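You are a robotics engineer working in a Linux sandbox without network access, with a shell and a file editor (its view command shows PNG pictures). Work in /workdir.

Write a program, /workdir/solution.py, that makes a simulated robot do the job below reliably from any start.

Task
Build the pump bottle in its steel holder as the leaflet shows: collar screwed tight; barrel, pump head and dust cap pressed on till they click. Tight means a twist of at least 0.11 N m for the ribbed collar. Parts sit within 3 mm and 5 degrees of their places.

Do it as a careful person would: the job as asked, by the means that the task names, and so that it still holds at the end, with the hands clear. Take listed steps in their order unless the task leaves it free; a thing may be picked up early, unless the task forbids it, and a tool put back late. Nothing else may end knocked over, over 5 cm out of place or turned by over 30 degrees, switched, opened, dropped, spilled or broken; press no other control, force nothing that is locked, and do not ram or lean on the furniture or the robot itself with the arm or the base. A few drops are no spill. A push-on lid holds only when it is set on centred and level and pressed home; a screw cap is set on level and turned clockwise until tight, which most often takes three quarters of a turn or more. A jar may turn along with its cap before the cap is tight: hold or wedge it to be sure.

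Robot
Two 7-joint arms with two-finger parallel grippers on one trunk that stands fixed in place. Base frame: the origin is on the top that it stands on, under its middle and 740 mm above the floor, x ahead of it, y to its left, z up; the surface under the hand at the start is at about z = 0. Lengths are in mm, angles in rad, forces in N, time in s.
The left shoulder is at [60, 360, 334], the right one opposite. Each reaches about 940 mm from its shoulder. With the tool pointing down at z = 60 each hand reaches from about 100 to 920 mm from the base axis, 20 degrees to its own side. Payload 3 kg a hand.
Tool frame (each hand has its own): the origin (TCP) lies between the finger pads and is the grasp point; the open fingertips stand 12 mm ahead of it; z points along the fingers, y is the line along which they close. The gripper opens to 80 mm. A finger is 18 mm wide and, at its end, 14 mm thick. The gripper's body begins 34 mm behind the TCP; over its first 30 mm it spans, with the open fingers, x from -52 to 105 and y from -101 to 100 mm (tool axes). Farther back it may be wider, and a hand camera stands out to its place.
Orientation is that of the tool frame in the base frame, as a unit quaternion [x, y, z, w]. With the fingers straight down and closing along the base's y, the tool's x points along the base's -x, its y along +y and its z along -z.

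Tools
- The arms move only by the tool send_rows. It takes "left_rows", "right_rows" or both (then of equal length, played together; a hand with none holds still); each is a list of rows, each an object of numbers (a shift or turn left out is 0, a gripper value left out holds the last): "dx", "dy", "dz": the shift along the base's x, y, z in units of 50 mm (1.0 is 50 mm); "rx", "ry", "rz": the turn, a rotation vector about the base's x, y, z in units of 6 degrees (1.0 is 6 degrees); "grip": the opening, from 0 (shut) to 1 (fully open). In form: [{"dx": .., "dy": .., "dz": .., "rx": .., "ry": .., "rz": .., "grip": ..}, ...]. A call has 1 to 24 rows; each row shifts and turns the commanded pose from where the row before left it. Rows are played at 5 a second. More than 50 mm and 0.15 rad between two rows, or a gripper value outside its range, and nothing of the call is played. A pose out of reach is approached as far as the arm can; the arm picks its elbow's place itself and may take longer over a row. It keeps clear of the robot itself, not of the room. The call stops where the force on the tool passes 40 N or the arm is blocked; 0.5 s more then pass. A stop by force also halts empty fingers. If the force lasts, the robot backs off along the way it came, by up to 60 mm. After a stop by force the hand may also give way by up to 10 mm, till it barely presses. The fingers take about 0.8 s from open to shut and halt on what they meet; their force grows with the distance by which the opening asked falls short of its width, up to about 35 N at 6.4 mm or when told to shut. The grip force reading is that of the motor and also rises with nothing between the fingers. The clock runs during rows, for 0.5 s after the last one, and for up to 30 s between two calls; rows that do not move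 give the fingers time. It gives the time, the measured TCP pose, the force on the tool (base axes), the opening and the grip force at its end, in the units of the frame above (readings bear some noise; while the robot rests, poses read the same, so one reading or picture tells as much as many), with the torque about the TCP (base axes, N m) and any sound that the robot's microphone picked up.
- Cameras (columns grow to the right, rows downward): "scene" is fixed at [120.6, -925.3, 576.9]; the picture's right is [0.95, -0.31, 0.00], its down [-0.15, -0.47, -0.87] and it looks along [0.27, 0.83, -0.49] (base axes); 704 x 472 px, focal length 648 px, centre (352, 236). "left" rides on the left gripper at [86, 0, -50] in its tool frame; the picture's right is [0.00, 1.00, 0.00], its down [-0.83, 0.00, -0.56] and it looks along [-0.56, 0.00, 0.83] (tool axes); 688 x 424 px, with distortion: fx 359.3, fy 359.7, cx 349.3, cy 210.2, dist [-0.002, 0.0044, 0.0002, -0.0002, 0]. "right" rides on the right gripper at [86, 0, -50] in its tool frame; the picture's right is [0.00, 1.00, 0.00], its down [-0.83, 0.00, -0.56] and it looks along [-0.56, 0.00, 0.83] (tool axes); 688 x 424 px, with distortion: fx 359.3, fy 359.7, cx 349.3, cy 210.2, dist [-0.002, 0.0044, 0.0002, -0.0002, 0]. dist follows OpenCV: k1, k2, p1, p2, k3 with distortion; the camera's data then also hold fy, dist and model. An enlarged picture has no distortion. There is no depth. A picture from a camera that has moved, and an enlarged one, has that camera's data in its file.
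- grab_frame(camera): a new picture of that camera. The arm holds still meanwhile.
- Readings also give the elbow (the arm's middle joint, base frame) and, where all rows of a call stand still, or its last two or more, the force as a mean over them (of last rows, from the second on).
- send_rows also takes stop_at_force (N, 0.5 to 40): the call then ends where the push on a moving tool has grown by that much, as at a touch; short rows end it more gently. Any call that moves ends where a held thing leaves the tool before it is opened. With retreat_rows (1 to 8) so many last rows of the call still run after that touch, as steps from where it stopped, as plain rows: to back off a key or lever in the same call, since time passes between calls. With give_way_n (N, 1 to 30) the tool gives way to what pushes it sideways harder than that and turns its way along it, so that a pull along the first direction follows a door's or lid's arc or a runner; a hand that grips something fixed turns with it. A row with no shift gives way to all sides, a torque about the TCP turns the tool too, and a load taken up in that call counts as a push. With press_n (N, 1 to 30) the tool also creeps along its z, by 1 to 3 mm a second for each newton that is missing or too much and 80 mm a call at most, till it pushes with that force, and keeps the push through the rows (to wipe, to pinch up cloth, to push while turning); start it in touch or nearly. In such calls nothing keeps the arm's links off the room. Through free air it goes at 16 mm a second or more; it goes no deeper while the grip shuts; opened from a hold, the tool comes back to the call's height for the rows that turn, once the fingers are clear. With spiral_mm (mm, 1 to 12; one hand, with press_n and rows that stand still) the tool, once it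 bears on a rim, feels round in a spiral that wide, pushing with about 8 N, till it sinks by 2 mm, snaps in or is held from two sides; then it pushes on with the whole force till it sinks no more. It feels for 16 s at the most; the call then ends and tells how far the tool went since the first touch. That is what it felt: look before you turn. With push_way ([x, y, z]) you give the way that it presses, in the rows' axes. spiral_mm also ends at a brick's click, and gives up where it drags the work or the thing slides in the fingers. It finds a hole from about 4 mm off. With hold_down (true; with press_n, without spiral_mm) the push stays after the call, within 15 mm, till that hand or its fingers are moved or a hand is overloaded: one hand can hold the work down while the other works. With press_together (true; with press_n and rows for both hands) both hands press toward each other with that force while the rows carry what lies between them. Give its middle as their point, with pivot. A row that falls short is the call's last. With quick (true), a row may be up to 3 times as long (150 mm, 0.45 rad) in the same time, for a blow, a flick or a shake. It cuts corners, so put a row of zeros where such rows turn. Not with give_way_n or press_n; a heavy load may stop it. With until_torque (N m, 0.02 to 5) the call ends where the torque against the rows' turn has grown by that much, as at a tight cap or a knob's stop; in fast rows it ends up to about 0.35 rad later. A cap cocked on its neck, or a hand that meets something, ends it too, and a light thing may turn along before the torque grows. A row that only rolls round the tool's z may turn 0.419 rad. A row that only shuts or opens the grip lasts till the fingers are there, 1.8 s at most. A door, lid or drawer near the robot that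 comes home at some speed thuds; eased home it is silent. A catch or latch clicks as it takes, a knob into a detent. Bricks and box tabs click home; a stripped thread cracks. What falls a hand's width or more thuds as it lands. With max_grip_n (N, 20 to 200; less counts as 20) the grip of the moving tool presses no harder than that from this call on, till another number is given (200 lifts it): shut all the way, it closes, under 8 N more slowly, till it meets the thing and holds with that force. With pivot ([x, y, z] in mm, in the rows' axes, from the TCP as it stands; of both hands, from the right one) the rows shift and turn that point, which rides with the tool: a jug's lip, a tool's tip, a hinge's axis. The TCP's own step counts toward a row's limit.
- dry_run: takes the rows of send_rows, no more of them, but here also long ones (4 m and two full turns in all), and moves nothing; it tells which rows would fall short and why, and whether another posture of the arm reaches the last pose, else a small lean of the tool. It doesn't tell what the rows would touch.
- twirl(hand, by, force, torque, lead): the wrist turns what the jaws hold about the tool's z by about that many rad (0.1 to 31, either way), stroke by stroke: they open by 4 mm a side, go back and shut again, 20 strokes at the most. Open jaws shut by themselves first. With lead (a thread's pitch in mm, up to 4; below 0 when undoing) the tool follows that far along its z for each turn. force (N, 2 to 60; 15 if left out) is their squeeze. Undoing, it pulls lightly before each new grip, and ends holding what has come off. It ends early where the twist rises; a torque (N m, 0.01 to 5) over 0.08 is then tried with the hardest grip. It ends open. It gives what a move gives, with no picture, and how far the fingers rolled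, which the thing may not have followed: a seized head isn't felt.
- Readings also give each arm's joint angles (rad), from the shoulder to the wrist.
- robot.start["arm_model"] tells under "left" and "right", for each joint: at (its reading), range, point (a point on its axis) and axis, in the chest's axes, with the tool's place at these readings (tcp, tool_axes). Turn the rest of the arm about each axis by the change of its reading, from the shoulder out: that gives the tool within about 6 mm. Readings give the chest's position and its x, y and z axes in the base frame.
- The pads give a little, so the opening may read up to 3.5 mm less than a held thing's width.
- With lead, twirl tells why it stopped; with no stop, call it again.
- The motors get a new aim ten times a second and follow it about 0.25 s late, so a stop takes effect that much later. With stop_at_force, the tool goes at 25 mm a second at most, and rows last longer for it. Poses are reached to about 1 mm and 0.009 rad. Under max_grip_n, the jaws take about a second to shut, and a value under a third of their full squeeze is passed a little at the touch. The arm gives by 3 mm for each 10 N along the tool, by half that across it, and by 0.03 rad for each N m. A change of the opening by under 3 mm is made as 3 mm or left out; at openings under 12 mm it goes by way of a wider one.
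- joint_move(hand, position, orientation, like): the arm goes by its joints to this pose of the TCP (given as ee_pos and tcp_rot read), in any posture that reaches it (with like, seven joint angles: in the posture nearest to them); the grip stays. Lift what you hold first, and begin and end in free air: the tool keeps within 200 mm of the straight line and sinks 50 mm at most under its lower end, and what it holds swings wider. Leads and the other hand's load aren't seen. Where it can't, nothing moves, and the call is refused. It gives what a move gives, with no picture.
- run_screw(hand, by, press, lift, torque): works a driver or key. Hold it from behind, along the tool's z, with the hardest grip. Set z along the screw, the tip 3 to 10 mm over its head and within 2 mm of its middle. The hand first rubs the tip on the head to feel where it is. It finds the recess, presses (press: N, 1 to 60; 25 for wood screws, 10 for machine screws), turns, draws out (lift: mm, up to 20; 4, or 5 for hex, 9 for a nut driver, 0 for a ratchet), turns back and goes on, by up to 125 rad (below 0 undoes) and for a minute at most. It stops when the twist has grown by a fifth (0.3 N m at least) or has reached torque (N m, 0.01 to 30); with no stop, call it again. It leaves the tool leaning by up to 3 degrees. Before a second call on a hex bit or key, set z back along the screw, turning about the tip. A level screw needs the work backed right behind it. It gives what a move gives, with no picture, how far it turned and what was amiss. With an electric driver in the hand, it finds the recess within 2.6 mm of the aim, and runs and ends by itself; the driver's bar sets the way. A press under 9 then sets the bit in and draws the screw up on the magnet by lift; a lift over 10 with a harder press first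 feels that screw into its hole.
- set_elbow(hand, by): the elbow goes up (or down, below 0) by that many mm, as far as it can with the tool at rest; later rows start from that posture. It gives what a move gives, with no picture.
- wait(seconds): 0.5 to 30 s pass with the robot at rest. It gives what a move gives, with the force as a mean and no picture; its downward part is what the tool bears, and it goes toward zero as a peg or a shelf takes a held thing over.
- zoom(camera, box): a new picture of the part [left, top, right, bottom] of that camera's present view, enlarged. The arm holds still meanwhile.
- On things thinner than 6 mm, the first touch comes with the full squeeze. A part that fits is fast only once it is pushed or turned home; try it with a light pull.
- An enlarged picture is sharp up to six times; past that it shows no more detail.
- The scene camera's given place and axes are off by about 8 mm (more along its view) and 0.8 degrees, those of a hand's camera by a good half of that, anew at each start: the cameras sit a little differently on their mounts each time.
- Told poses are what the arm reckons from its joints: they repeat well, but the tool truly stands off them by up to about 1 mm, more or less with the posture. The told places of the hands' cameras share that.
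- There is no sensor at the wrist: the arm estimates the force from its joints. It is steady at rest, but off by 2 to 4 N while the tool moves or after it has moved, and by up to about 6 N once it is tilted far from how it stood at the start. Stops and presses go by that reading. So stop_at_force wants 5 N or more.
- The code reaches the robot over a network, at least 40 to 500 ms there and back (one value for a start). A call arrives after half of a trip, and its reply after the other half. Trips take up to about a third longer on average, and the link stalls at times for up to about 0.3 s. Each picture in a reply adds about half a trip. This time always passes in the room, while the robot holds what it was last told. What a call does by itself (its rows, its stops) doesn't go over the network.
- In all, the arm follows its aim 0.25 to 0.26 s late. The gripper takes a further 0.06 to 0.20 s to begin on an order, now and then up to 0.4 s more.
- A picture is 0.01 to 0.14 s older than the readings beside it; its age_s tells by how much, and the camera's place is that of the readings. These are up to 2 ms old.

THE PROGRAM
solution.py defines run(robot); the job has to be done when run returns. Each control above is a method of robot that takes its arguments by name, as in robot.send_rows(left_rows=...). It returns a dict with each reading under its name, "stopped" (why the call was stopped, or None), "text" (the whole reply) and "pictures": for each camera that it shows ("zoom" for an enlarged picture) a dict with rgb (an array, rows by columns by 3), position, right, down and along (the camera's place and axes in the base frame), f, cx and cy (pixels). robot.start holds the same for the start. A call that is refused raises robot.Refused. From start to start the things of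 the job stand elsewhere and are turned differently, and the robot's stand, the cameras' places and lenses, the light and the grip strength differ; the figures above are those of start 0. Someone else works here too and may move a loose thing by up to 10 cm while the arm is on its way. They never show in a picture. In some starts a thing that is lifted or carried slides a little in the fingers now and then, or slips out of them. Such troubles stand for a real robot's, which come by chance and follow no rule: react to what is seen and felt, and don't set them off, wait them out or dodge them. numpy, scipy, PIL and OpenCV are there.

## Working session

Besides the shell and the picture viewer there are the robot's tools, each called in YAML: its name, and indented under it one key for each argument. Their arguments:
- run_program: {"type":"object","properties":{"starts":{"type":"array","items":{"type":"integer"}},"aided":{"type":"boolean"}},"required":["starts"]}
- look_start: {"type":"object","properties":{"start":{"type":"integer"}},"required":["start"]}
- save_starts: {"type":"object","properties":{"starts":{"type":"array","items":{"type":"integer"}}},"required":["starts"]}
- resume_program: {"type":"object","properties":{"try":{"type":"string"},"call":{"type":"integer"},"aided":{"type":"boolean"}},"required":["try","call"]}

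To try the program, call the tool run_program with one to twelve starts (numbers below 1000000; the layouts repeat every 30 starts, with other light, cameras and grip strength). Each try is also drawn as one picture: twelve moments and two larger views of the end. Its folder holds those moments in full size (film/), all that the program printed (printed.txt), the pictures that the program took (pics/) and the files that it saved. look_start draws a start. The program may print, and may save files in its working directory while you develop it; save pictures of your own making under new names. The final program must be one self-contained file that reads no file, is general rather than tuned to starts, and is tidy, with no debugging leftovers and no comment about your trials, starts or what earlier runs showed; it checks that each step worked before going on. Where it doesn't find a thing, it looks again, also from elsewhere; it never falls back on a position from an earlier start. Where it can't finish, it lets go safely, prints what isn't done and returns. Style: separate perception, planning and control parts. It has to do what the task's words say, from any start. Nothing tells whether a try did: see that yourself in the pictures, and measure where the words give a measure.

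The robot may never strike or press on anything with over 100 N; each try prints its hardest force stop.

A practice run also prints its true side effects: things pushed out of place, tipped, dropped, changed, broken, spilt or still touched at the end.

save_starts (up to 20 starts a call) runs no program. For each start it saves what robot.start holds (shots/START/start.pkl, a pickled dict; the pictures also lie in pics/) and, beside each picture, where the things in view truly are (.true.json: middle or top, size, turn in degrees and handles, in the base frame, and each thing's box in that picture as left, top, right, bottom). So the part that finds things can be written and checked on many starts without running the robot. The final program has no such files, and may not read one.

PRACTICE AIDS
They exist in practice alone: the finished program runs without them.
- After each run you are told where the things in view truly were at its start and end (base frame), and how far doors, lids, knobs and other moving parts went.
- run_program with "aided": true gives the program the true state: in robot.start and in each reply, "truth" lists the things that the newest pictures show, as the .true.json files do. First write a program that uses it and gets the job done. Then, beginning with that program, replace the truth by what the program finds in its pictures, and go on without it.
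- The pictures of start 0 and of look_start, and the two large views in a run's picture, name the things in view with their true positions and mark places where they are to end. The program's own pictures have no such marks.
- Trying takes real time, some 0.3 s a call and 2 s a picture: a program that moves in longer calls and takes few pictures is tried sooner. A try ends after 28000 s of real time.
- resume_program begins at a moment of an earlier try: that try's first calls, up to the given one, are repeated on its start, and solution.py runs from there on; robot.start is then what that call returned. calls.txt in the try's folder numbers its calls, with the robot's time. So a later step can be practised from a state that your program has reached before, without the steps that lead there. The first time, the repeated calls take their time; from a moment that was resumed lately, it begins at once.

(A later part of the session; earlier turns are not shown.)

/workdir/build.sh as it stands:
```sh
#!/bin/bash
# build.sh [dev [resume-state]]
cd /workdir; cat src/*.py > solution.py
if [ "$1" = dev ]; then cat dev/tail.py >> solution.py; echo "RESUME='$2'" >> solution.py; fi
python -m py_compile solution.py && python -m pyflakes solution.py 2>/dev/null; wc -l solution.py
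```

```bash
cd /workdir && sed -n 1,340p src/30_control*
```

```text
# ======================================================================================
# Control
# ======================================================================================

STILL = {"dz": 0.0}
PARKING = {"left": Pose(np.array([430.0, 380.0, 420.0]), 10.0),
           "right": Pose(np.array([400.0, -750.0, 400.0]), -45.0)}


class Setback(Exception):
    """A move or a check went wrong; after a new look the step can be tried again."""


class Link:
    """The robot, and its newest readings."""

    def __init__(self, robot):
        self.robot, self.readings = robot, dict(robot.start)

    def call(self, name, **arguments):
        try:
            reply = getattr(self.robot, name)(**arguments)
        except self.robot.Refused as refusal:
            raise Setback(f"{name} was refused: {refusal}") from refusal
        if "clock" in reply:
            self.readings.update(reply)
        return reply


class Arm:
    """One arm with its hand and its camera."""

    def __init__(self, link, side, planner):
        self.link, self.side, self.planner = link, side, planner
        self.mount, self.calibrated = Mount(), False
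        self.load = None

    def read(self, name):
        return np.array(self.link.readings[f"{self.side}_{name}"], float)

    @property
    def pose(self):
        return Pose.of(self.read("ee_pos"), Rotation.from_quat(self.read("tcp_rot")).as_matrix())

    @property
    def opening(self):
        return float(self.read("opening"))

    def rows(self, way, step, angle):
        """Rows that lead from where the hand is through the poses of a way."""
        rows, here = [], self.pose
        here = replace(here, yaw=way[0].yaw + wrap(here.yaw - way[0].yaw))
        for goal in way:
            for pose in here.toward(goal, step, angle):
                turn = Rotation.from_matrix(pose.axes @ here.axes.T).as_rotvec(degrees=True)
                values = np.r_[(pose.position - here.position) / 50, turn / 6].tolist()
                rows.append(dict(zip(("dx", "dy", "dz", "rx", "ry", "rz"), values)))
                here = pose
        return rows

    def play(self, rows, **options):
        """Plays rows until they end or something stops them, and gives the last reply."""
        for first in range(0, len(rows), 24):
            reply = self.link.call("send_rows", **{f"{self.side}_rows": rows[first:first + 24]}, **options)
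            if reply["stopped"]:
                break
        if self.load is not None and self.opening < self.load.kind.least_width - 5:
            kind, self.load = self.load.kind, None
            raise Setback(f"the {kind.name} has left the fingers")
        return reply

    def can_follow(self, way):
        rows = self.rows(way, 200, 45)
        return len(rows) <= 24 and "every row is in reach" in self.link.call(
            "dry_run", **{f"{self.side}_rows": rows})["text"]

    def move(self, *way, step=40.0):
        """Goes through free air."""
        stopped = self.play(self.rows(way, step, 8.0))["stopped"]
        if stopped or np.linalg.norm(self.pose.position - way[-1].position) > 8:
            raise Setback(f"the {self.side} hand did not get through: {stopped}")

    def rise(self, height):
        self.move(self.pose.moved(height * UP), step=20)

    def settle(self, pose):
        """Takes out what is left of the arm's error after a move."""
        for _ in range(5):
            if level_distance(self.pose.position, pose.position) < 0.3:
                break
            self.move(pose)

    def travel(self, goal, onward=()):
        """Goes to a pose, from which the poses `onward` must be in reach too, by a free route.
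        Tells whether there was one."""
        for lifted, over, end in self.planner.routes(self.pose, goal, self.opening, self.load):
            if self.can_follow([lifted, over, end] + [pose.turned(end.yaw - goal.yaw) for pose in onward]):
                if lifted.position[2] > self.pose.position[2] + 3:
                    self.move(lifted, step=25)
                self.move(lifted, over, step=40 if self.load is None else 30)
                if end.position[2] < over.position[2] - 1:
                    self.move(end, step=18)
                return True
        return False

    def travel_to_any(self, poses, limit=12):
        for pose in islice(poses, limit):
            if self.travel(pose):
                return pose
        raise Setback(f"the {self.side} hand finds no way")

    def swing(self, pose, posture=None):
        """Goes by the joints to a pose high over the table."""
        if posture is None:
            posture = self.planner.chain.solve([pose])[0][0]
        if self.pose.position[2] < 330:
            lifted = self.pose.at_height(340)
            if not self.can_follow([lifted]):
                inward = unit((self.planner.chain.shoulder - lifted.position) * (1, 1, 0))
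                self.rise(80)
                lifted = lifted.moved(100 * inward)
            self.move(lifted, step=25)
        self.link.call("joint_move", hand=self.side, position=pose.position.tolist(), like=posture.tolist(),
                       orientation=Rotation.from_matrix(pose.axes).as_quat().tolist())
        if np.linalg.norm(self.pose.position - pose.position) > 10:
            raise Setback(f"the {self.side} hand did not get through")

    def park(self):
        if np.linalg.norm(self.pose.position - PARKING[self.side].position) > 20:
            self.swing(PARKING[self.side])

    def feel_toward(self, pose, step=2.0, force=7.0):
        """Moves slowly until it touches something, and tells how far it is then over the pose."""
        for _ in range(3):
            before = self.pose.position
            if not self.play(self.rows([pose], step, 8.0), stop_at_force=force)["stopped"]:
                break
            if np.linalg.norm(self.pose.position - before) < 4:
                break
        return self.pose.position[2] - pose.position[2]

    def press(self, force, rows=6, **options):
        return self.play([STILL] * rows, press_n=force, **options)

    def grip(self, opening):
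        self.play([{"grip": min(opening / FULL_OPENING, 1.0)}])

    def release(self, opening):
        self.load = None
        self.grip(opening)

    def view(self, picture):
        pose = self.pose
        hidden = [pose.place(hull) for hull in Hand.finger_hulls(self.opening)]
        return View(picture, self.mount, hidden, self.planner.world.board)

    def picture(self):
        return self.view(self.link.call("grab_frame", camera=self.side)["pictures"][self.side])

    def close_up(self, point, reach):
        """An enlarged picture of what lies within `reach` of a point."""
        lens = self.link.robot.start["pictures"][self.side]
        size = np.array(lens["rgb"].shape[1::-1])
        local = CAMERA_AXES @ ((point - self.pose.position) @ self.pose.axes - CAMERA_PLACE)
        half = size / size[1] * np.clip(lens["f"] * (reach + 6) / local[2], size[1] / 12, size[1] / 2)
        middle = np.clip(lens["f"] * local[:2] / local[2] + (lens["cx"], lens["cy"]), half, size - half)
        box = np.round(np.r_[middle - half, middle + half]).astype(int).tolist()
        return self.view(self.link.call("zoom", camera=self.side, box=box)["pictures"]["zoom"])


class Watch:
    """Keeps the world up to date by looking."""
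    # From where the board is surveyed: offset along it, yaw, tilt and distance.
    VANTAGES = ((150, 0, 15, 400), (-130, 0, 15, 400), (-150, -80, 0, 400), (80, -90, 30, 400),
                (150, -170, 15, 430), (-110, -150, 10, 430))
    # The order in which parts are told apart: the most distinct first.
    ORDER = (FOOT, PISTON, COLLAR, HEAD, RING, PUMP, BARREL, CAP)

    def __init__(self, world, arms):
        self.world, self.arms = world, arms
        self.finders = {kind: Finder(kind) for kind in (HOLDER, RING) + STEPS}
        self.candidates, self.views = {}, {}

    def find_board(self, arm):
        for y, yaw in ((-170, 0), (-420, -30), (100, 20)):
            arm.swing(Pose(np.array([330.0, y, 480.0]), yaw, 25))
            view = arm.picture()
            if not arm.calibrated:
                arm.mount.grey = learn_grey(view)
            board = find_board([view])
            if board is not None:
                return view, board
        raise Setback("the board is not to be seen")

    def survey(self, thorough=False):
        """Finds the board, the leaflet, the holder and every part that is not yet in place."""
        world, arm = self.world, self.arms["left"]
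        self.arms["right"].park()
        arm.release(FULL_OPENING)
        view, board = self.find_board(arm)
        world.board, views = world.board or board, [view]
        for along, yaw, tilt, distance in self.VANTAGES:
            aim = board.middle + along * (1.5 if thorough else 1.0) * board.length
            if arm.travel(Pose.looking_at(aim, yaw + 20 * thorough, tilt, distance + 40 * thorough)):
                views.append(arm.picture())
        if not arm.calibrated:
            points = calibrate(arm.mount, views)
            world.board = find_board(views) or board
            world.leaflet = find_leaflet(points, world.board)
        for view in views:
            view.board = world.board
        self.find_holder(arm, views)
        self.find_parts(views, thorough)
        if not arm.calibrated:
            self.calibrate(arm, views)

    def find_holder(self, arm, views):
        world = self.world
        spots = occupied_spots(views, world.board, world.leaflet)
        found = find_candidates(self.finders[HOLDER], views, spots, world.board.levels, [], 0.2)
        if not found or found[0].score < 0.15:
            raise Setback("the holder is not to be seen")
        base = np.r_[found[0].base[:2], world.board.levels(found[0].base, 0.0)[0]]
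        if HOLDER not in world.things:
            world.things[HOLDER] = Thing(HOLDER, base)
        shift = base - world.things[HOLDER].base
        for thing in world.stack if np.linalg.norm(shift) > 4 else ():
            thing.base = thing.base + shift

    def find_parts(self, views, thorough):
        world, holder = self.world, self.world.things[HOLDER]
        spots = occupied_spots(views, world.board, world.leaflet, holder)
        known, levels = world.stack, partial(world.board.levels, holder=holder)
        for kind in (kind for kind in self.ORDER if kind not in world.built):
            found = find_candidates(self.finders[kind], views, spots, levels, known, 0.12 if thorough else 0.3)
            self.candidates[kind] = found
            world.things.pop(kind, None)
            if found:
                world.things[kind] = found[0]
                known += [found[0]] if found[0].score > 0.15 else []

    def close_ups(self, arm, thing, count):
        """Enlarged pictures of a part from different sides."""
        poses, views = [], []
        for _ in range(count):
            poses.append(arm.travel_to_any(arm.planner.viewpoints(
                thing.middle, arm.pose, arm.opening, poses, (thing.kind,))))
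            views.append(arm.close_up(thing.middle, np.hypot(thing.kind.height / 2, thing.kind.radius) + 4))
        return views

    def calibrate(self, arm, earlier=()):
        holder = self.world.things[HOLDER]
        views = self.close_ups(arm, holder, 4)
        arm.mount.grey = learn_grey_from_wood(views)
        holder = calibrate_on(arm.mount, list(earlier) + views, self.finders[HOLDER], holder)
        arm.calibrated = True
        if not self.world.built and arm.side == "left":
            self.world.things[HOLDER], self.views[HOLDER] = holder, views

    def examine(self, arm, thing, error=3.0):
        """The part's pose from close by, or None if it is not about where it was thought to be."""
        kind, finder = thing.kind, self.finders[thing.kind]
        views = self.views[kind] = self.close_ups(arm, thing, 2)
        starts = [thing]
        if thing.lean > 45:
            starts.append(Thing(kind, thing.at(kind.height), -thing.axis))
        seen = max((finder.tumble(views, start, error, 0.15) for start in starts), key=lambda t: t.score)
        if seen.lean < 5:
            seen = finder.refine(views, Thing(kind, seen.middle - kind.height / 2 * UP), np.eye(3))
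        colour = finder.colour_score(views, seen.base[None], seen.axis[None])[0]
        self.note("examine", thing, seen, colour)
        return seen if seen.score > kind.least_score and colour > 0.15 else None

    def note(self, *things):
        pass

    def locate(self, arm, kind):
        """Looks at the places where a loose part may be until it is found."""
        guesses = [self.world.things[kind]] if kind in self.world.things else []
        for guess in guesses + self.candidates.pop(kind, [])[1:3]:
            seen = self.examine(arm, guess)
            if seen is not None:
                self.world.things[kind] = seen
                return seen
        raise Setback(f"the {kind.name} is not where it was looked for")

    def still_there(self, arm, thing):
        """A last look from where the hand is: the pose of a part that has not moved, or None."""
        view = arm.close_up(thing.middle, np.hypot(thing.kind.height / 2, thing.kind.radius) + 4)
        if arm.load is not None:
            view.hidden.append(arm.load.thing(arm.pose).skin())
        if view.sample(view.rgb, thing.skin())[1].mean() < 0.4:
            return thing
        finder = self.finders[thing.kind]
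        seen = finder.slide([view], thing, 2.0)
        self.note("still", thing, seen, 0)
        if seen.score < 0.7 * thing.kind.least_score or np.linalg.norm(seen.base - thing.base) > 3:
            return None
        return seen

    def check_load(self, arm):
        """How the held part sits in the fingers."""
        pose = arm.pose
        held = arm.load.thing(pose)
        low = held.at(0.4 * min(held.kind.hold, held.kind.height))
        view = arm.close_up(low, np.hypot(held.kind.hold / 2, held.kind.radius) + 4)
        x, y, z = pose.axes.T
        finder = self.finders[held.kind]
        seen = finder.refine([view], held, (2.0 * x, 0.6 * y, 3.0 * z), (0.08 * np.cross(y, held.axis),))
        self.note("load", held, seen, finder.slide([view], held, 0.2).score)
        if seen.score < 0.5 * held.kind.least_score:
            raise Setback(f"the {held.kind.name} is not seen in the fingers as it was taken")
        if np.linalg.norm(seen.base - held.base) > 1.2 or angle_between(seen.axis, held.axis) > 2.5:
            arm.load = Load.of(seen, pose)


class Builder:
    """Puts the bottle together."""
    ATTEMPTS = 7

    def __init__(self, robot):
        self.link, start = Link(robot), robot.start
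        chest, chest_axes = np.array(start["chest position"]), np.array(start["chest axes"])
        chains = {side: Chain(start["arm_model"][side], chest, chest_axes) for side in PARKING}
        self.world = World([(chain.shoulder, 75.0) for chain in chains.values()] + [(chest, 25.0)])
        self.planners = {side: Planner(self.world, chain) for side, chain in chains.items()}
        self.arms = {side: Arm(self.link, side, planner) for side, planner in self.planners.items()}
        self.left = self.arms["left"]
        self.watch = Watch(self.world, self.arms)
        self.faults = []

    def build(self):
        setbacks, troubled = 0, True
        while len(self.world.built) < len(STEPS) and setbacks < self.ATTEMPTS:
            try:
                if troubled:
                    self.take_stock(thorough=setbacks % 3 == 2)
                    troubled = False
```

```bash
cd /workdir && sed -n 341,700p src/30_control*
```

```text
                else:
                    self.install(STEPS[len(self.world.built)])
                    setbacks = 0
            except Setback as setback:
                print(f"Setback: {setback}.")
                setbacks, troubled = setbacks + 1, True
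        self.let_go()
        for arm in self.arms.values():
            with suppress(Setback):
                arm.park()
        self.faults += [f"the {kind.name} is not in place" for kind in STEPS[len(self.world.built):]]
        print("Not done: " + "; ".join(self.faults) + "." if self.faults else "The bottle is built.")

    def let_go(self):
        """Puts down whatever is held and frees the hands."""
        for arm in sorted(self.arms.values(), key=lambda arm: -arm.pose.position[2]):
            with suppress(Setback):
                if arm.load is not None:
                    arm.rise(40)
                    self.put_down(arm, arm.planner.free_spots(arm.load.kind, arm.pose.position))
            with suppress(Setback):
                arm.release(min(arm.opening + 12, FULL_OPENING))
                if arm.pose.position[2] < 200:
                    arm.rise(110)

    def take_stock(self, thorough):
        """Looks at everything anew, and at whether the last part put on is still there."""
        world = self.world
        self.let_go()
        self.watch.survey(thorough)
        while world.built and not self.in_place(world.built[-1]):
            world.built.pop()
        kind = STEPS[len(world.built)]
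        if kind not in world.things or world.things[kind].score < 0.2:
            perched = self.watch.examine(self.left, world.seated(kind, loose=True), 6.0)
            if perched is not None:
                world.things[kind] = perched

    def in_place(self, kind):
        """Whether a part is seen in its place on the bottle."""
        goal = self.world.seated(kind)
        seen = self.watch.examine(self.left, goal)
        if seen is not None:
            self.world.things[kind] = seen
        return seen is not None and seen.lean < 4 and (np.abs(seen.base - goal.base) < (2.5, 2.5, 1.6)).all()

    def install(self, kind):
        world = self.world
        if not self.rests_on_bottle(kind):
            self.fetch(kind)
            self.set_on(kind)
        if kind is COLLAR:
            self.run_down()
            self.tighten()
        elif kind.rest:
            self.press_home(kind)
        if not self.in_place(kind):
            raise Setback(f"the {kind.name} is not seen in its place")
        world.built.append(kind)
        print(f"The {kind.name} is in place.")

    def rests_on_bottle(self, kind):
        thing, goal = self.world.things.get(kind), self.world.seated(kind)
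        return (thing is not None and thing.lean < 5 and level_distance(thing.base, goal.base) < 2.5
                and thing.base[2] < goal.base[2] + kind.rest + 2.5)

    # ---- taking parts up and putting them down

    def take_over(self, arm):
        """Makes one arm the one that works."""
        for other in self.arms.values():
            if other is not arm:
                other.park()
        if not arm.calibrated:
            self.watch.calibrate(arm)

    def fetch(self, kind):
        """Ends with the part hanging straight down from the left hand."""
        world, left, shunned = self.world, self.left, None
        if kind not in world.things:
            raise Setback(f"the {kind.name} is not to be seen")
        for _ in range(6):
            thing = world.things[kind]
            if thing.lean < 15 and left.planner.top_grasps(Thing(kind, thing.base), left.pose, shunned):
                self.take_over(left)
                thing = self.watch.locate(left, kind)
                grasps = left.planner.top_grasps(thing, left.pose, shunned) if thing.lean < 5 else []
                grasp = self.pick(left, thing, grasps)
                if grasp is not None and left.opening < kind.width - 0.2:
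                    return left.rise(25)
                if grasp is not None:
                    # The pads are on the head's nozzle, or the part has keeled over.
                    shunned = left.pose.yaw
                    left.release(grasp.opening)
                    left.rise(60)
                    continue
            self.transfer(kind)
            shunned = None
        raise Setback(f"the {kind.name} cannot be taken from above")

    def pick(self, arm, thing, grasps):
        """Closes the hand on a part by the first grasp that there is a way to."""
        kind = thing.kind
        for grasp in islice(grasps, 10):
            hover = grasp.pose.moved(max(thing.skin()[:, 2].max() + 35 - grasp.pose.position[2], 45) * UP)
            arm.grip(grasp.opening)
            if not arm.travel(hover, [grasp.pose]):
                continue
            if self.watch.still_there(arm, thing) is None:
                raise Setback(f"the {kind.name} has moved")
            arm.move(hover.moved(-12 * UP), step=12)
            arm.settle(hover.moved(-12 * UP))
            if arm.feel_toward(grasp.pose, step=4.0, force=8.0) > 2.5:
                raise Setback(f"the fingers met something beside the {kind.name}")
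            arm.settle(grasp.pose)
            arm.grip(0)
            if not kind.least_width - 4 < arm.opening < kind.girth + 4:
                raise Setback(f"the fingers did not close on the {kind.name}")
            arm.load = Load.of(thing, arm.pose)
            arm.load.base[1] = arm.load.axis[1] = 0.0
            return grasp
        return None

    def transfer(self, kind):
        """Brings a part to a free spot near the left arm, and stands it up if that can be done."""
        spots = self.left.planner.free_spots(kind, self.world.things[kind].middle)
        for side, righting in choose_carriers(self.planners, self.world.things[kind], spots):
            arm = self.arms[side]
            self.take_over(arm)
            thing = self.watch.locate(arm, kind)
            options = list(islice(arm.planner.transfers(thing, arm.pose, spots, righting), 4))
            grasp = self.pick(arm, thing, [grasp for grasp, _ in options])
            if grasp is not None:
                arm.rise(30)
                return self.put_down(arm, spots, next(lean for g, lean in options if g is grasp))
        raise Setback(f"the {kind.name} cannot be reached")

    def put_down(self, arm, spots, lean=0.0):
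        kind = arm.load.kind
        for pose in islice(arm.planner.landings(arm.load, spots, arm.pose, lean), 40):
            thing = arm.load.thing(pose)
            if thing.lean > 45 and not self.left.planner.can_right(thing, spots):
                continue
            if arm.travel(pose.moved(30 * UP), [pose]):
                arm.move(pose.moved(14 * UP), step=8)
                arm.feel_toward(pose.moved(-2.5 * UP))
                arm.release(kind.girth + 12)
                if thing.lean < 45:
                    thing = Thing(kind, np.r_[thing.base[:2], BOARD_TOP])
                self.world.things[kind] = thing
                self.watch.candidates.pop(kind, None)
                return arm.rise(max(thing.skin()[:, 2].max() + 35 - arm.pose.position[2], 40))
        raise Setback(f"there is no room to put the {kind.name} down")

    # ---- at the bottle

    def set_on(self, kind):
        """Lowers the held part onto the bottle until it rests there, and lets it go."""
        world, arm = self.world, self.left
        below = world.stack[-1]
        entry = max(thing.at(thing.kind.height)[2] for thing in world.stack) + 3
        goal = world.seated(kind, loose=True).base
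        hover = goal + (entry - goal[2] + 50) * UP
        yaws = arm.planner.bottle_yaws(arm.load, goal, arm.pose)
        if not any(arm.travel(arm.load.carrier(hover, yaw), [arm.load.carrier(goal, yaw)]) for yaw in yaws):
            raise Setback("there is no way to the bottle")
        yaw = arm.pose.yaw
        for _ in range(3):
            if self.watch.still_there(arm, below) is None:
                raise Setback("the bottle has moved")
            self.watch.check_load(arm)
            arm.move(arm.load.carrier(np.r_[goal[:2], entry + 3], yaw), step=12)
            arm.settle(arm.load.carrier(np.r_[goal[:2], entry + 3], yaw))
            down = arm.load.carrier(goal, yaw)
            gap = arm.feel_toward(down.moved(-4 * UP)) - 4
            self.watch.note("gap", gap)
            if gap > 2.0:
                arm.press(10, spiral_mm=3)
                arm.press(2, rows=8)
                gap = arm.pose.position[2] - down.position[2]
                self.watch.note("gap after spiral", gap)
            if gap <= 2.0:
                arm.release(kind.width + 14)
                world.things[kind] = world.seated(kind, loose=True)
                return arm.rise(kind.height - kind.hold + FINGERTIP + 15)
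            arm.move(arm.pose.at_height(arm.load.carrier(hover, yaw).position[2]), step=10)
        raise Setback(f"the {kind.name} does not go on")

    def press_home(self, kind):
        """Presses on the part's top with the shut fingers until it clicks."""
        arm, thing = self.left, self.world.things[kind]
        top = Pose(thing.at(kind.height + FINGERTIP), arm.pose.yaw)
        if level_distance(arm.pose.position, top.position) > 5:
            top = arm.travel_to_any(top.moved(30 * UP).turned(turn) for turn in (0, 60, -60, 120)).moved(-30 * UP)
        arm.grip(0)
        arm.move(top.moved(9 * UP), step=10)
        arm.settle(top.moved(9 * UP))
        gap = arm.feel_toward(top.moved(-(kind.rest + 3) * UP)) - kind.rest - 3
        self.watch.note("press gap", gap)
        if gap > 3.5:
            raise Setback(f"the {kind.name} stands too high to be pressed")
        for force in (14, 20, 25, 30, 30):
            reply = arm.press(force, rows=8)
            self.watch.note("press", force, arm.pose.position, arm.read("force"), reply.get("heard"))
            if "snap" in reply.get("heard", ""):
                break
        arm.rise(40)
        arm.grip(FULL_OPENING)

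    def free_turn(self, way, most):
        """How far the left hand can turn about the bottle, either way."""
        pose = self.left.pose
        return next((angle for angle in np.linspace(most, 0, 6, endpoint=False)
                     if self.left.can_follow([pose, pose.turned(way * angle)])), 0.0)

    def run_down(self):
        """Turns the collar down its thread; pressing on it keeps the bottle from turning along."""
        arm, world = self.left, self.world
        seat = world.seated(COLLAR).base
        height = world.things[COLLAR].base[2] - seat[2]
        arm.grip(COLLAR.girth + 14)
        above = Pose(seat + (COLLAR.hold + 55) * UP, arm.pose.yaw)
        arm.travel_to_any(above.turned(turn) for turn in (0, 60, -60, 120))
        left = 360 * height / THREAD_PITCH + 20
        for _ in range(6):
            if left < 5:
                break
            arm.move(arm.pose, arm.pose.turned(self.free_turn(1, 270)))
            grasp = Pose(seat + (COLLAR.hold + 2 + THREAD_PITCH * left / 360) * UP, arm.pose.yaw)
            arm.settle(replace(grasp, position=np.r_[seat[:2], arm.pose.position[2]]))
            if arm.feel_toward(grasp, step=4.0, force=8.0) > 3:
                raise Setback("the fingers met something beside the collar")
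            stroke = self.free_turn(-1, min(left, 270))
            arm.grip(0)
            arm.press(15)
            count = int(stroke / 8) + 1
            arm.play([{"rz": -stroke / count / 6}] * count, press_n=15)
            self.watch.note("stroke", stroke, arm.pose.position, arm.read("force"))
            arm.press(2, rows=8)
            arm.grip(COLLAR.girth + 14)
            left -= stroke
        arm.rise(50)
        seen = self.watch.examine(arm, world.seated(COLLAR))
        if seen is None or seen.lean > 5:
            raise Setback("the collar is not seen on the bottle")
        world.things[COLLAR] = seen

    def tighten(self):
        """Turns the collar while the other hand holds the barrel, until both feel it tight."""
        for hold, turn in plan_tightening(self.planners)[:5]:
            holder, turner = self.arms[hold.side], self.arms[turn.side]
            turner.park()
            try:
                tight = (self.enter(holder, hold, HOLDING_OPENING, shut=True)
                         and self.enter(turner, turn, COLLAR.girth + 14, shut=False)
                         and self.wind_up(holder, turner))
            finally:
                self.leave(turner, turn, COLLAR.girth + 14)
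                self.leave(holder, hold, HOLDING_OPENING)
            if tight:
                return
        self.faults.append("the collar is screwed down, but its twist could not be measured")

    def enter(self, arm, stance, opening, shut):
        """Brings a hand round the bottle; tells whether it got there."""
        grasp, near, *_ = stance.way
        arm.grip(opening)
        try:
            arm.swing(stance.way[-1], stance.posture)
        except Setback:
            return False
        if not arm.can_follow(stance.way[::-1] + ([] if shut else [grasp.turned(-STROKE)])):
            return False
        arm.move(near.at_height(grasp.position[2] + 110), step=15)
        for pose in (near.at_height(grasp.position[2] + 25), grasp):
            if arm.feel_toward(pose, step=5.0, force=9.0) > 3:
                return False
            arm.settle(pose)
        if shut:
            arm.grip(0)
        return not shut or abs(arm.opening - BARREL.width) < 3.5

    def leave(self, arm, stance, opening):
        if level_distance(arm.pose.position, stance.way[0].position) < 60:
            arm.grip(opening)
            onward = [pose for pose in stance.way if pose.position[2] > arm.pose.position[2] + 5]
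            if onward:
                arm.move(*onward, step=15)
        arm.park()

    def wind_up(self, holder, turner):
        """Turns the collar in small steps until the twist shows in both hands."""
        def twists():
            return np.array([turner.read("torque")[2], -holder.read("torque")[2]])

        start = turner.pose
        for _ in range(14):
            turner.grip(0)
            rest = np.mean([twists() for _ in range(3) if turner.play([STILL])], 0)
            felt = [np.zeros(2)] * 2
            for _ in range(int(STROKE / 2)):
                turner.play([{"rz": -2 / 6}])
                felt.append(twists() - rest)
                self.watch.note("twist", felt[-1], turner.read("force"), holder.read("force"))
                if np.mean(felt[-2:], 0).min() > 2 * TIGHT:
                    return True
            if np.mean(felt[-4:], 0).min() > 1.3 * TIGHT:
                return True
            turner.grip(COLLAR.girth + 14)
            turner.move(start)
        return False


def run(robot):
    Builder(robot).build()
```

```bash
cd /workdir && ./build.sh dev
```

```text
1906 solution.py
```

run_program:
  starts: [22]
  aided: true

```text
start 22: the program ran to its end; ended at 214 s after 180 calls; force stops 0; side effects: none; picture: runs/025_start22/film.png
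truly, at the start (base frame, mm): steel bottle holder middle [247.0, -120.0, 18.0], turned -90.0 degrees; bottle foot middle [227.0, 64.0, 24.0], turned 114.0 degrees; piston middle [162.0, -91.0, 16.0], turned 65.0 degrees; pump middle [279.0, -45.0, 32.0], turned -55.0 degrees; frosted barrel middle [337.0, 30.0, 54.0], turned -90.0 degrees; ribbed collar middle [214.0, -208.0, 21.0], turned 121.0 degrees; pump head middle [337.0, -33.0, 22.0], turned 131.0 degrees; dust cap middle [270.0, -318.0, 27.0], turned -117.0 degrees; pump bottle leaflet middle [529.0, -120.0, 133.0], turned -90.0 degrees; pump kit board middle [287.0, -120.0, 12.0], turned -90.0 degrees
truly, at the end (base frame, mm): steel bottle holder middle [247.0, -120.0, 18.0], turned -90.0 degrees; bottle foot middle [247.0, -120.0, 34.0], turned 114.0 degrees; piston middle [247.0, -120.0, 50.0], turned 36.0 degrees; pump middle [279.0, -45.0, 32.0], turned -55.0 degrees; frosted barrel middle [337.0, 30.0, 54.0], turned -90.0 degrees; ribbed collar middle [214.0, -208.0, 21.0], turned 121.0 degrees; pump head middle [337.0, -33.0, 22.0], turned 131.0 degrees; dust cap middle [270.0, -318.0, 27.0], turned -117.0 degrees; pump kit board middle [287.0, -120.0, 12.0], turned -90.0 degrees; pump bottle leaflet middle [529.0, -120.0, 133.0], turned -90.0 degrees
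47.8   -10.55]
Setback: the barrel is not where it was looked for.
   survey [ 2.48  0.34 -1.82] [-0.83 -0.49  0.12] [0.03 0.01] hol [ 247 -120   18] l0 s0.46 foo [ 247 -120   34] l0 s0.43 pis [ 247 -120   51] l0 s0.36 col [ 215 -208   22] l3 s0.18 hea [337 -34  24] l1 s0.41 rin [ 223 -240   16] l1 s0.18 pum [280 -45  32] l0 s0.40 bar [ 271 -314   55] l8 s0.07 cap [ 270 -319   27] l3 s0.20
Setback: the left hand did not get through: None.
   survey [ 2.48  0.34 -1.82] [-0.83 -0.49  0.12] [0.03 0.01] hol [ 247 -120   18] l0 s0.46 foo [ 247 -120   34] l0 s0.43 pis [ 247 -120   51] l0 s0.36 col [ 215 -208   22] l3 s0.18 hea [337 -34  24] l1 s0.41 rin [ 223 -240   16] l1 s0.18 pum [280 -45  32] l0 s0.40 bar [ 271 -314   55] l8 s0.07 cap [ 270 -319   27] l3 s0.20
Setback: the left hand did not get through: None.
   survey [ 2.48  0.34 -1.82] [-0.83 -0.49  0.12] [0.03 0.01] hol [ 247 -120   18] l0 s0.46 foo [ 247 -120   34] l0 s0.43 pis [ 247 -120   51] l0 s0.36 col [ 215 -208   22] l3 s0.18 hea [337 -34  24] l1 s0.41 rin [ 223 -240   16] l1 s0.18 pum [280 -45  32] l0 s0.40 bar [ 271 -314   55] l8 s0.07 cap [ 270 -319   27] l3 s0.20
Setback: the left hand did not get through: None.
   survey [ 2.48  0.34 -1.82] [-0.83 -0.49  0.12] [0.03 0.01] hol [ 247 -120   18] l0 s0.46 foo [ 247 -120   34] l0 s0.43 pis [ 247 -120   51] l0 s0.36 col [ 215 -208   22] l3 s0.18 hea [337 -34  24] l1 s0.41 rin [ 223 -240   16] l1 s0.18 pum [280 -45  32] l0 s0.40 bar [ 271 -314   55] l8 s0.07 cap [ 270 -319   27] l3 s0.20
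Setback: the left hand did not get through: None.
   survey [ 2.48  0.34 -1.82] [-0.83 -0.49  0.12] [0.03 0.01] hol [ 247 -120   18] l0 s0.46 foo [ 247 -120   34] l0 s0.43 pis [ 247 -120   51] l0 s0.36 col [ 215 -208   22] l3 s0.18 hea [337 -34  24] l1 s0.41 rin [ 223 -240   16] l1 s0.18 pum [280 -45  32] l0 s0.40 bar [ 271 -314   55] l8 s0.07 cap [ 270 -319   27] l3 s0.20
Setback: the left hand did not get through: None.
   survey [ 2.48  0.34 -1.82] [-0.83 -0.49  0.12] [0.03 0.01] hol [ 247 -120   18] l0 s0.46 foo [ 247 -120   34] l0 s0.43 pis [ 247 -120   51] l0 s0.36 col [ 215 -208   22] l3 s0.18 hea [337 -34  24] l1 s0.41 rin [ 223 -240   16] l1 s0.18 pum [280 -45  32] l0 s0.40 bar [ 271 -314   55] l8 s0.07 cap [ 270 -319   27] l3 s0.20
Setback: the left hand did not get through: None.
Not done: the barrel is not in place; the pump is not in place; the collar is not in place; the head is not in place; the cap is not in place.
end call 180 clock 214.4 real 183
```

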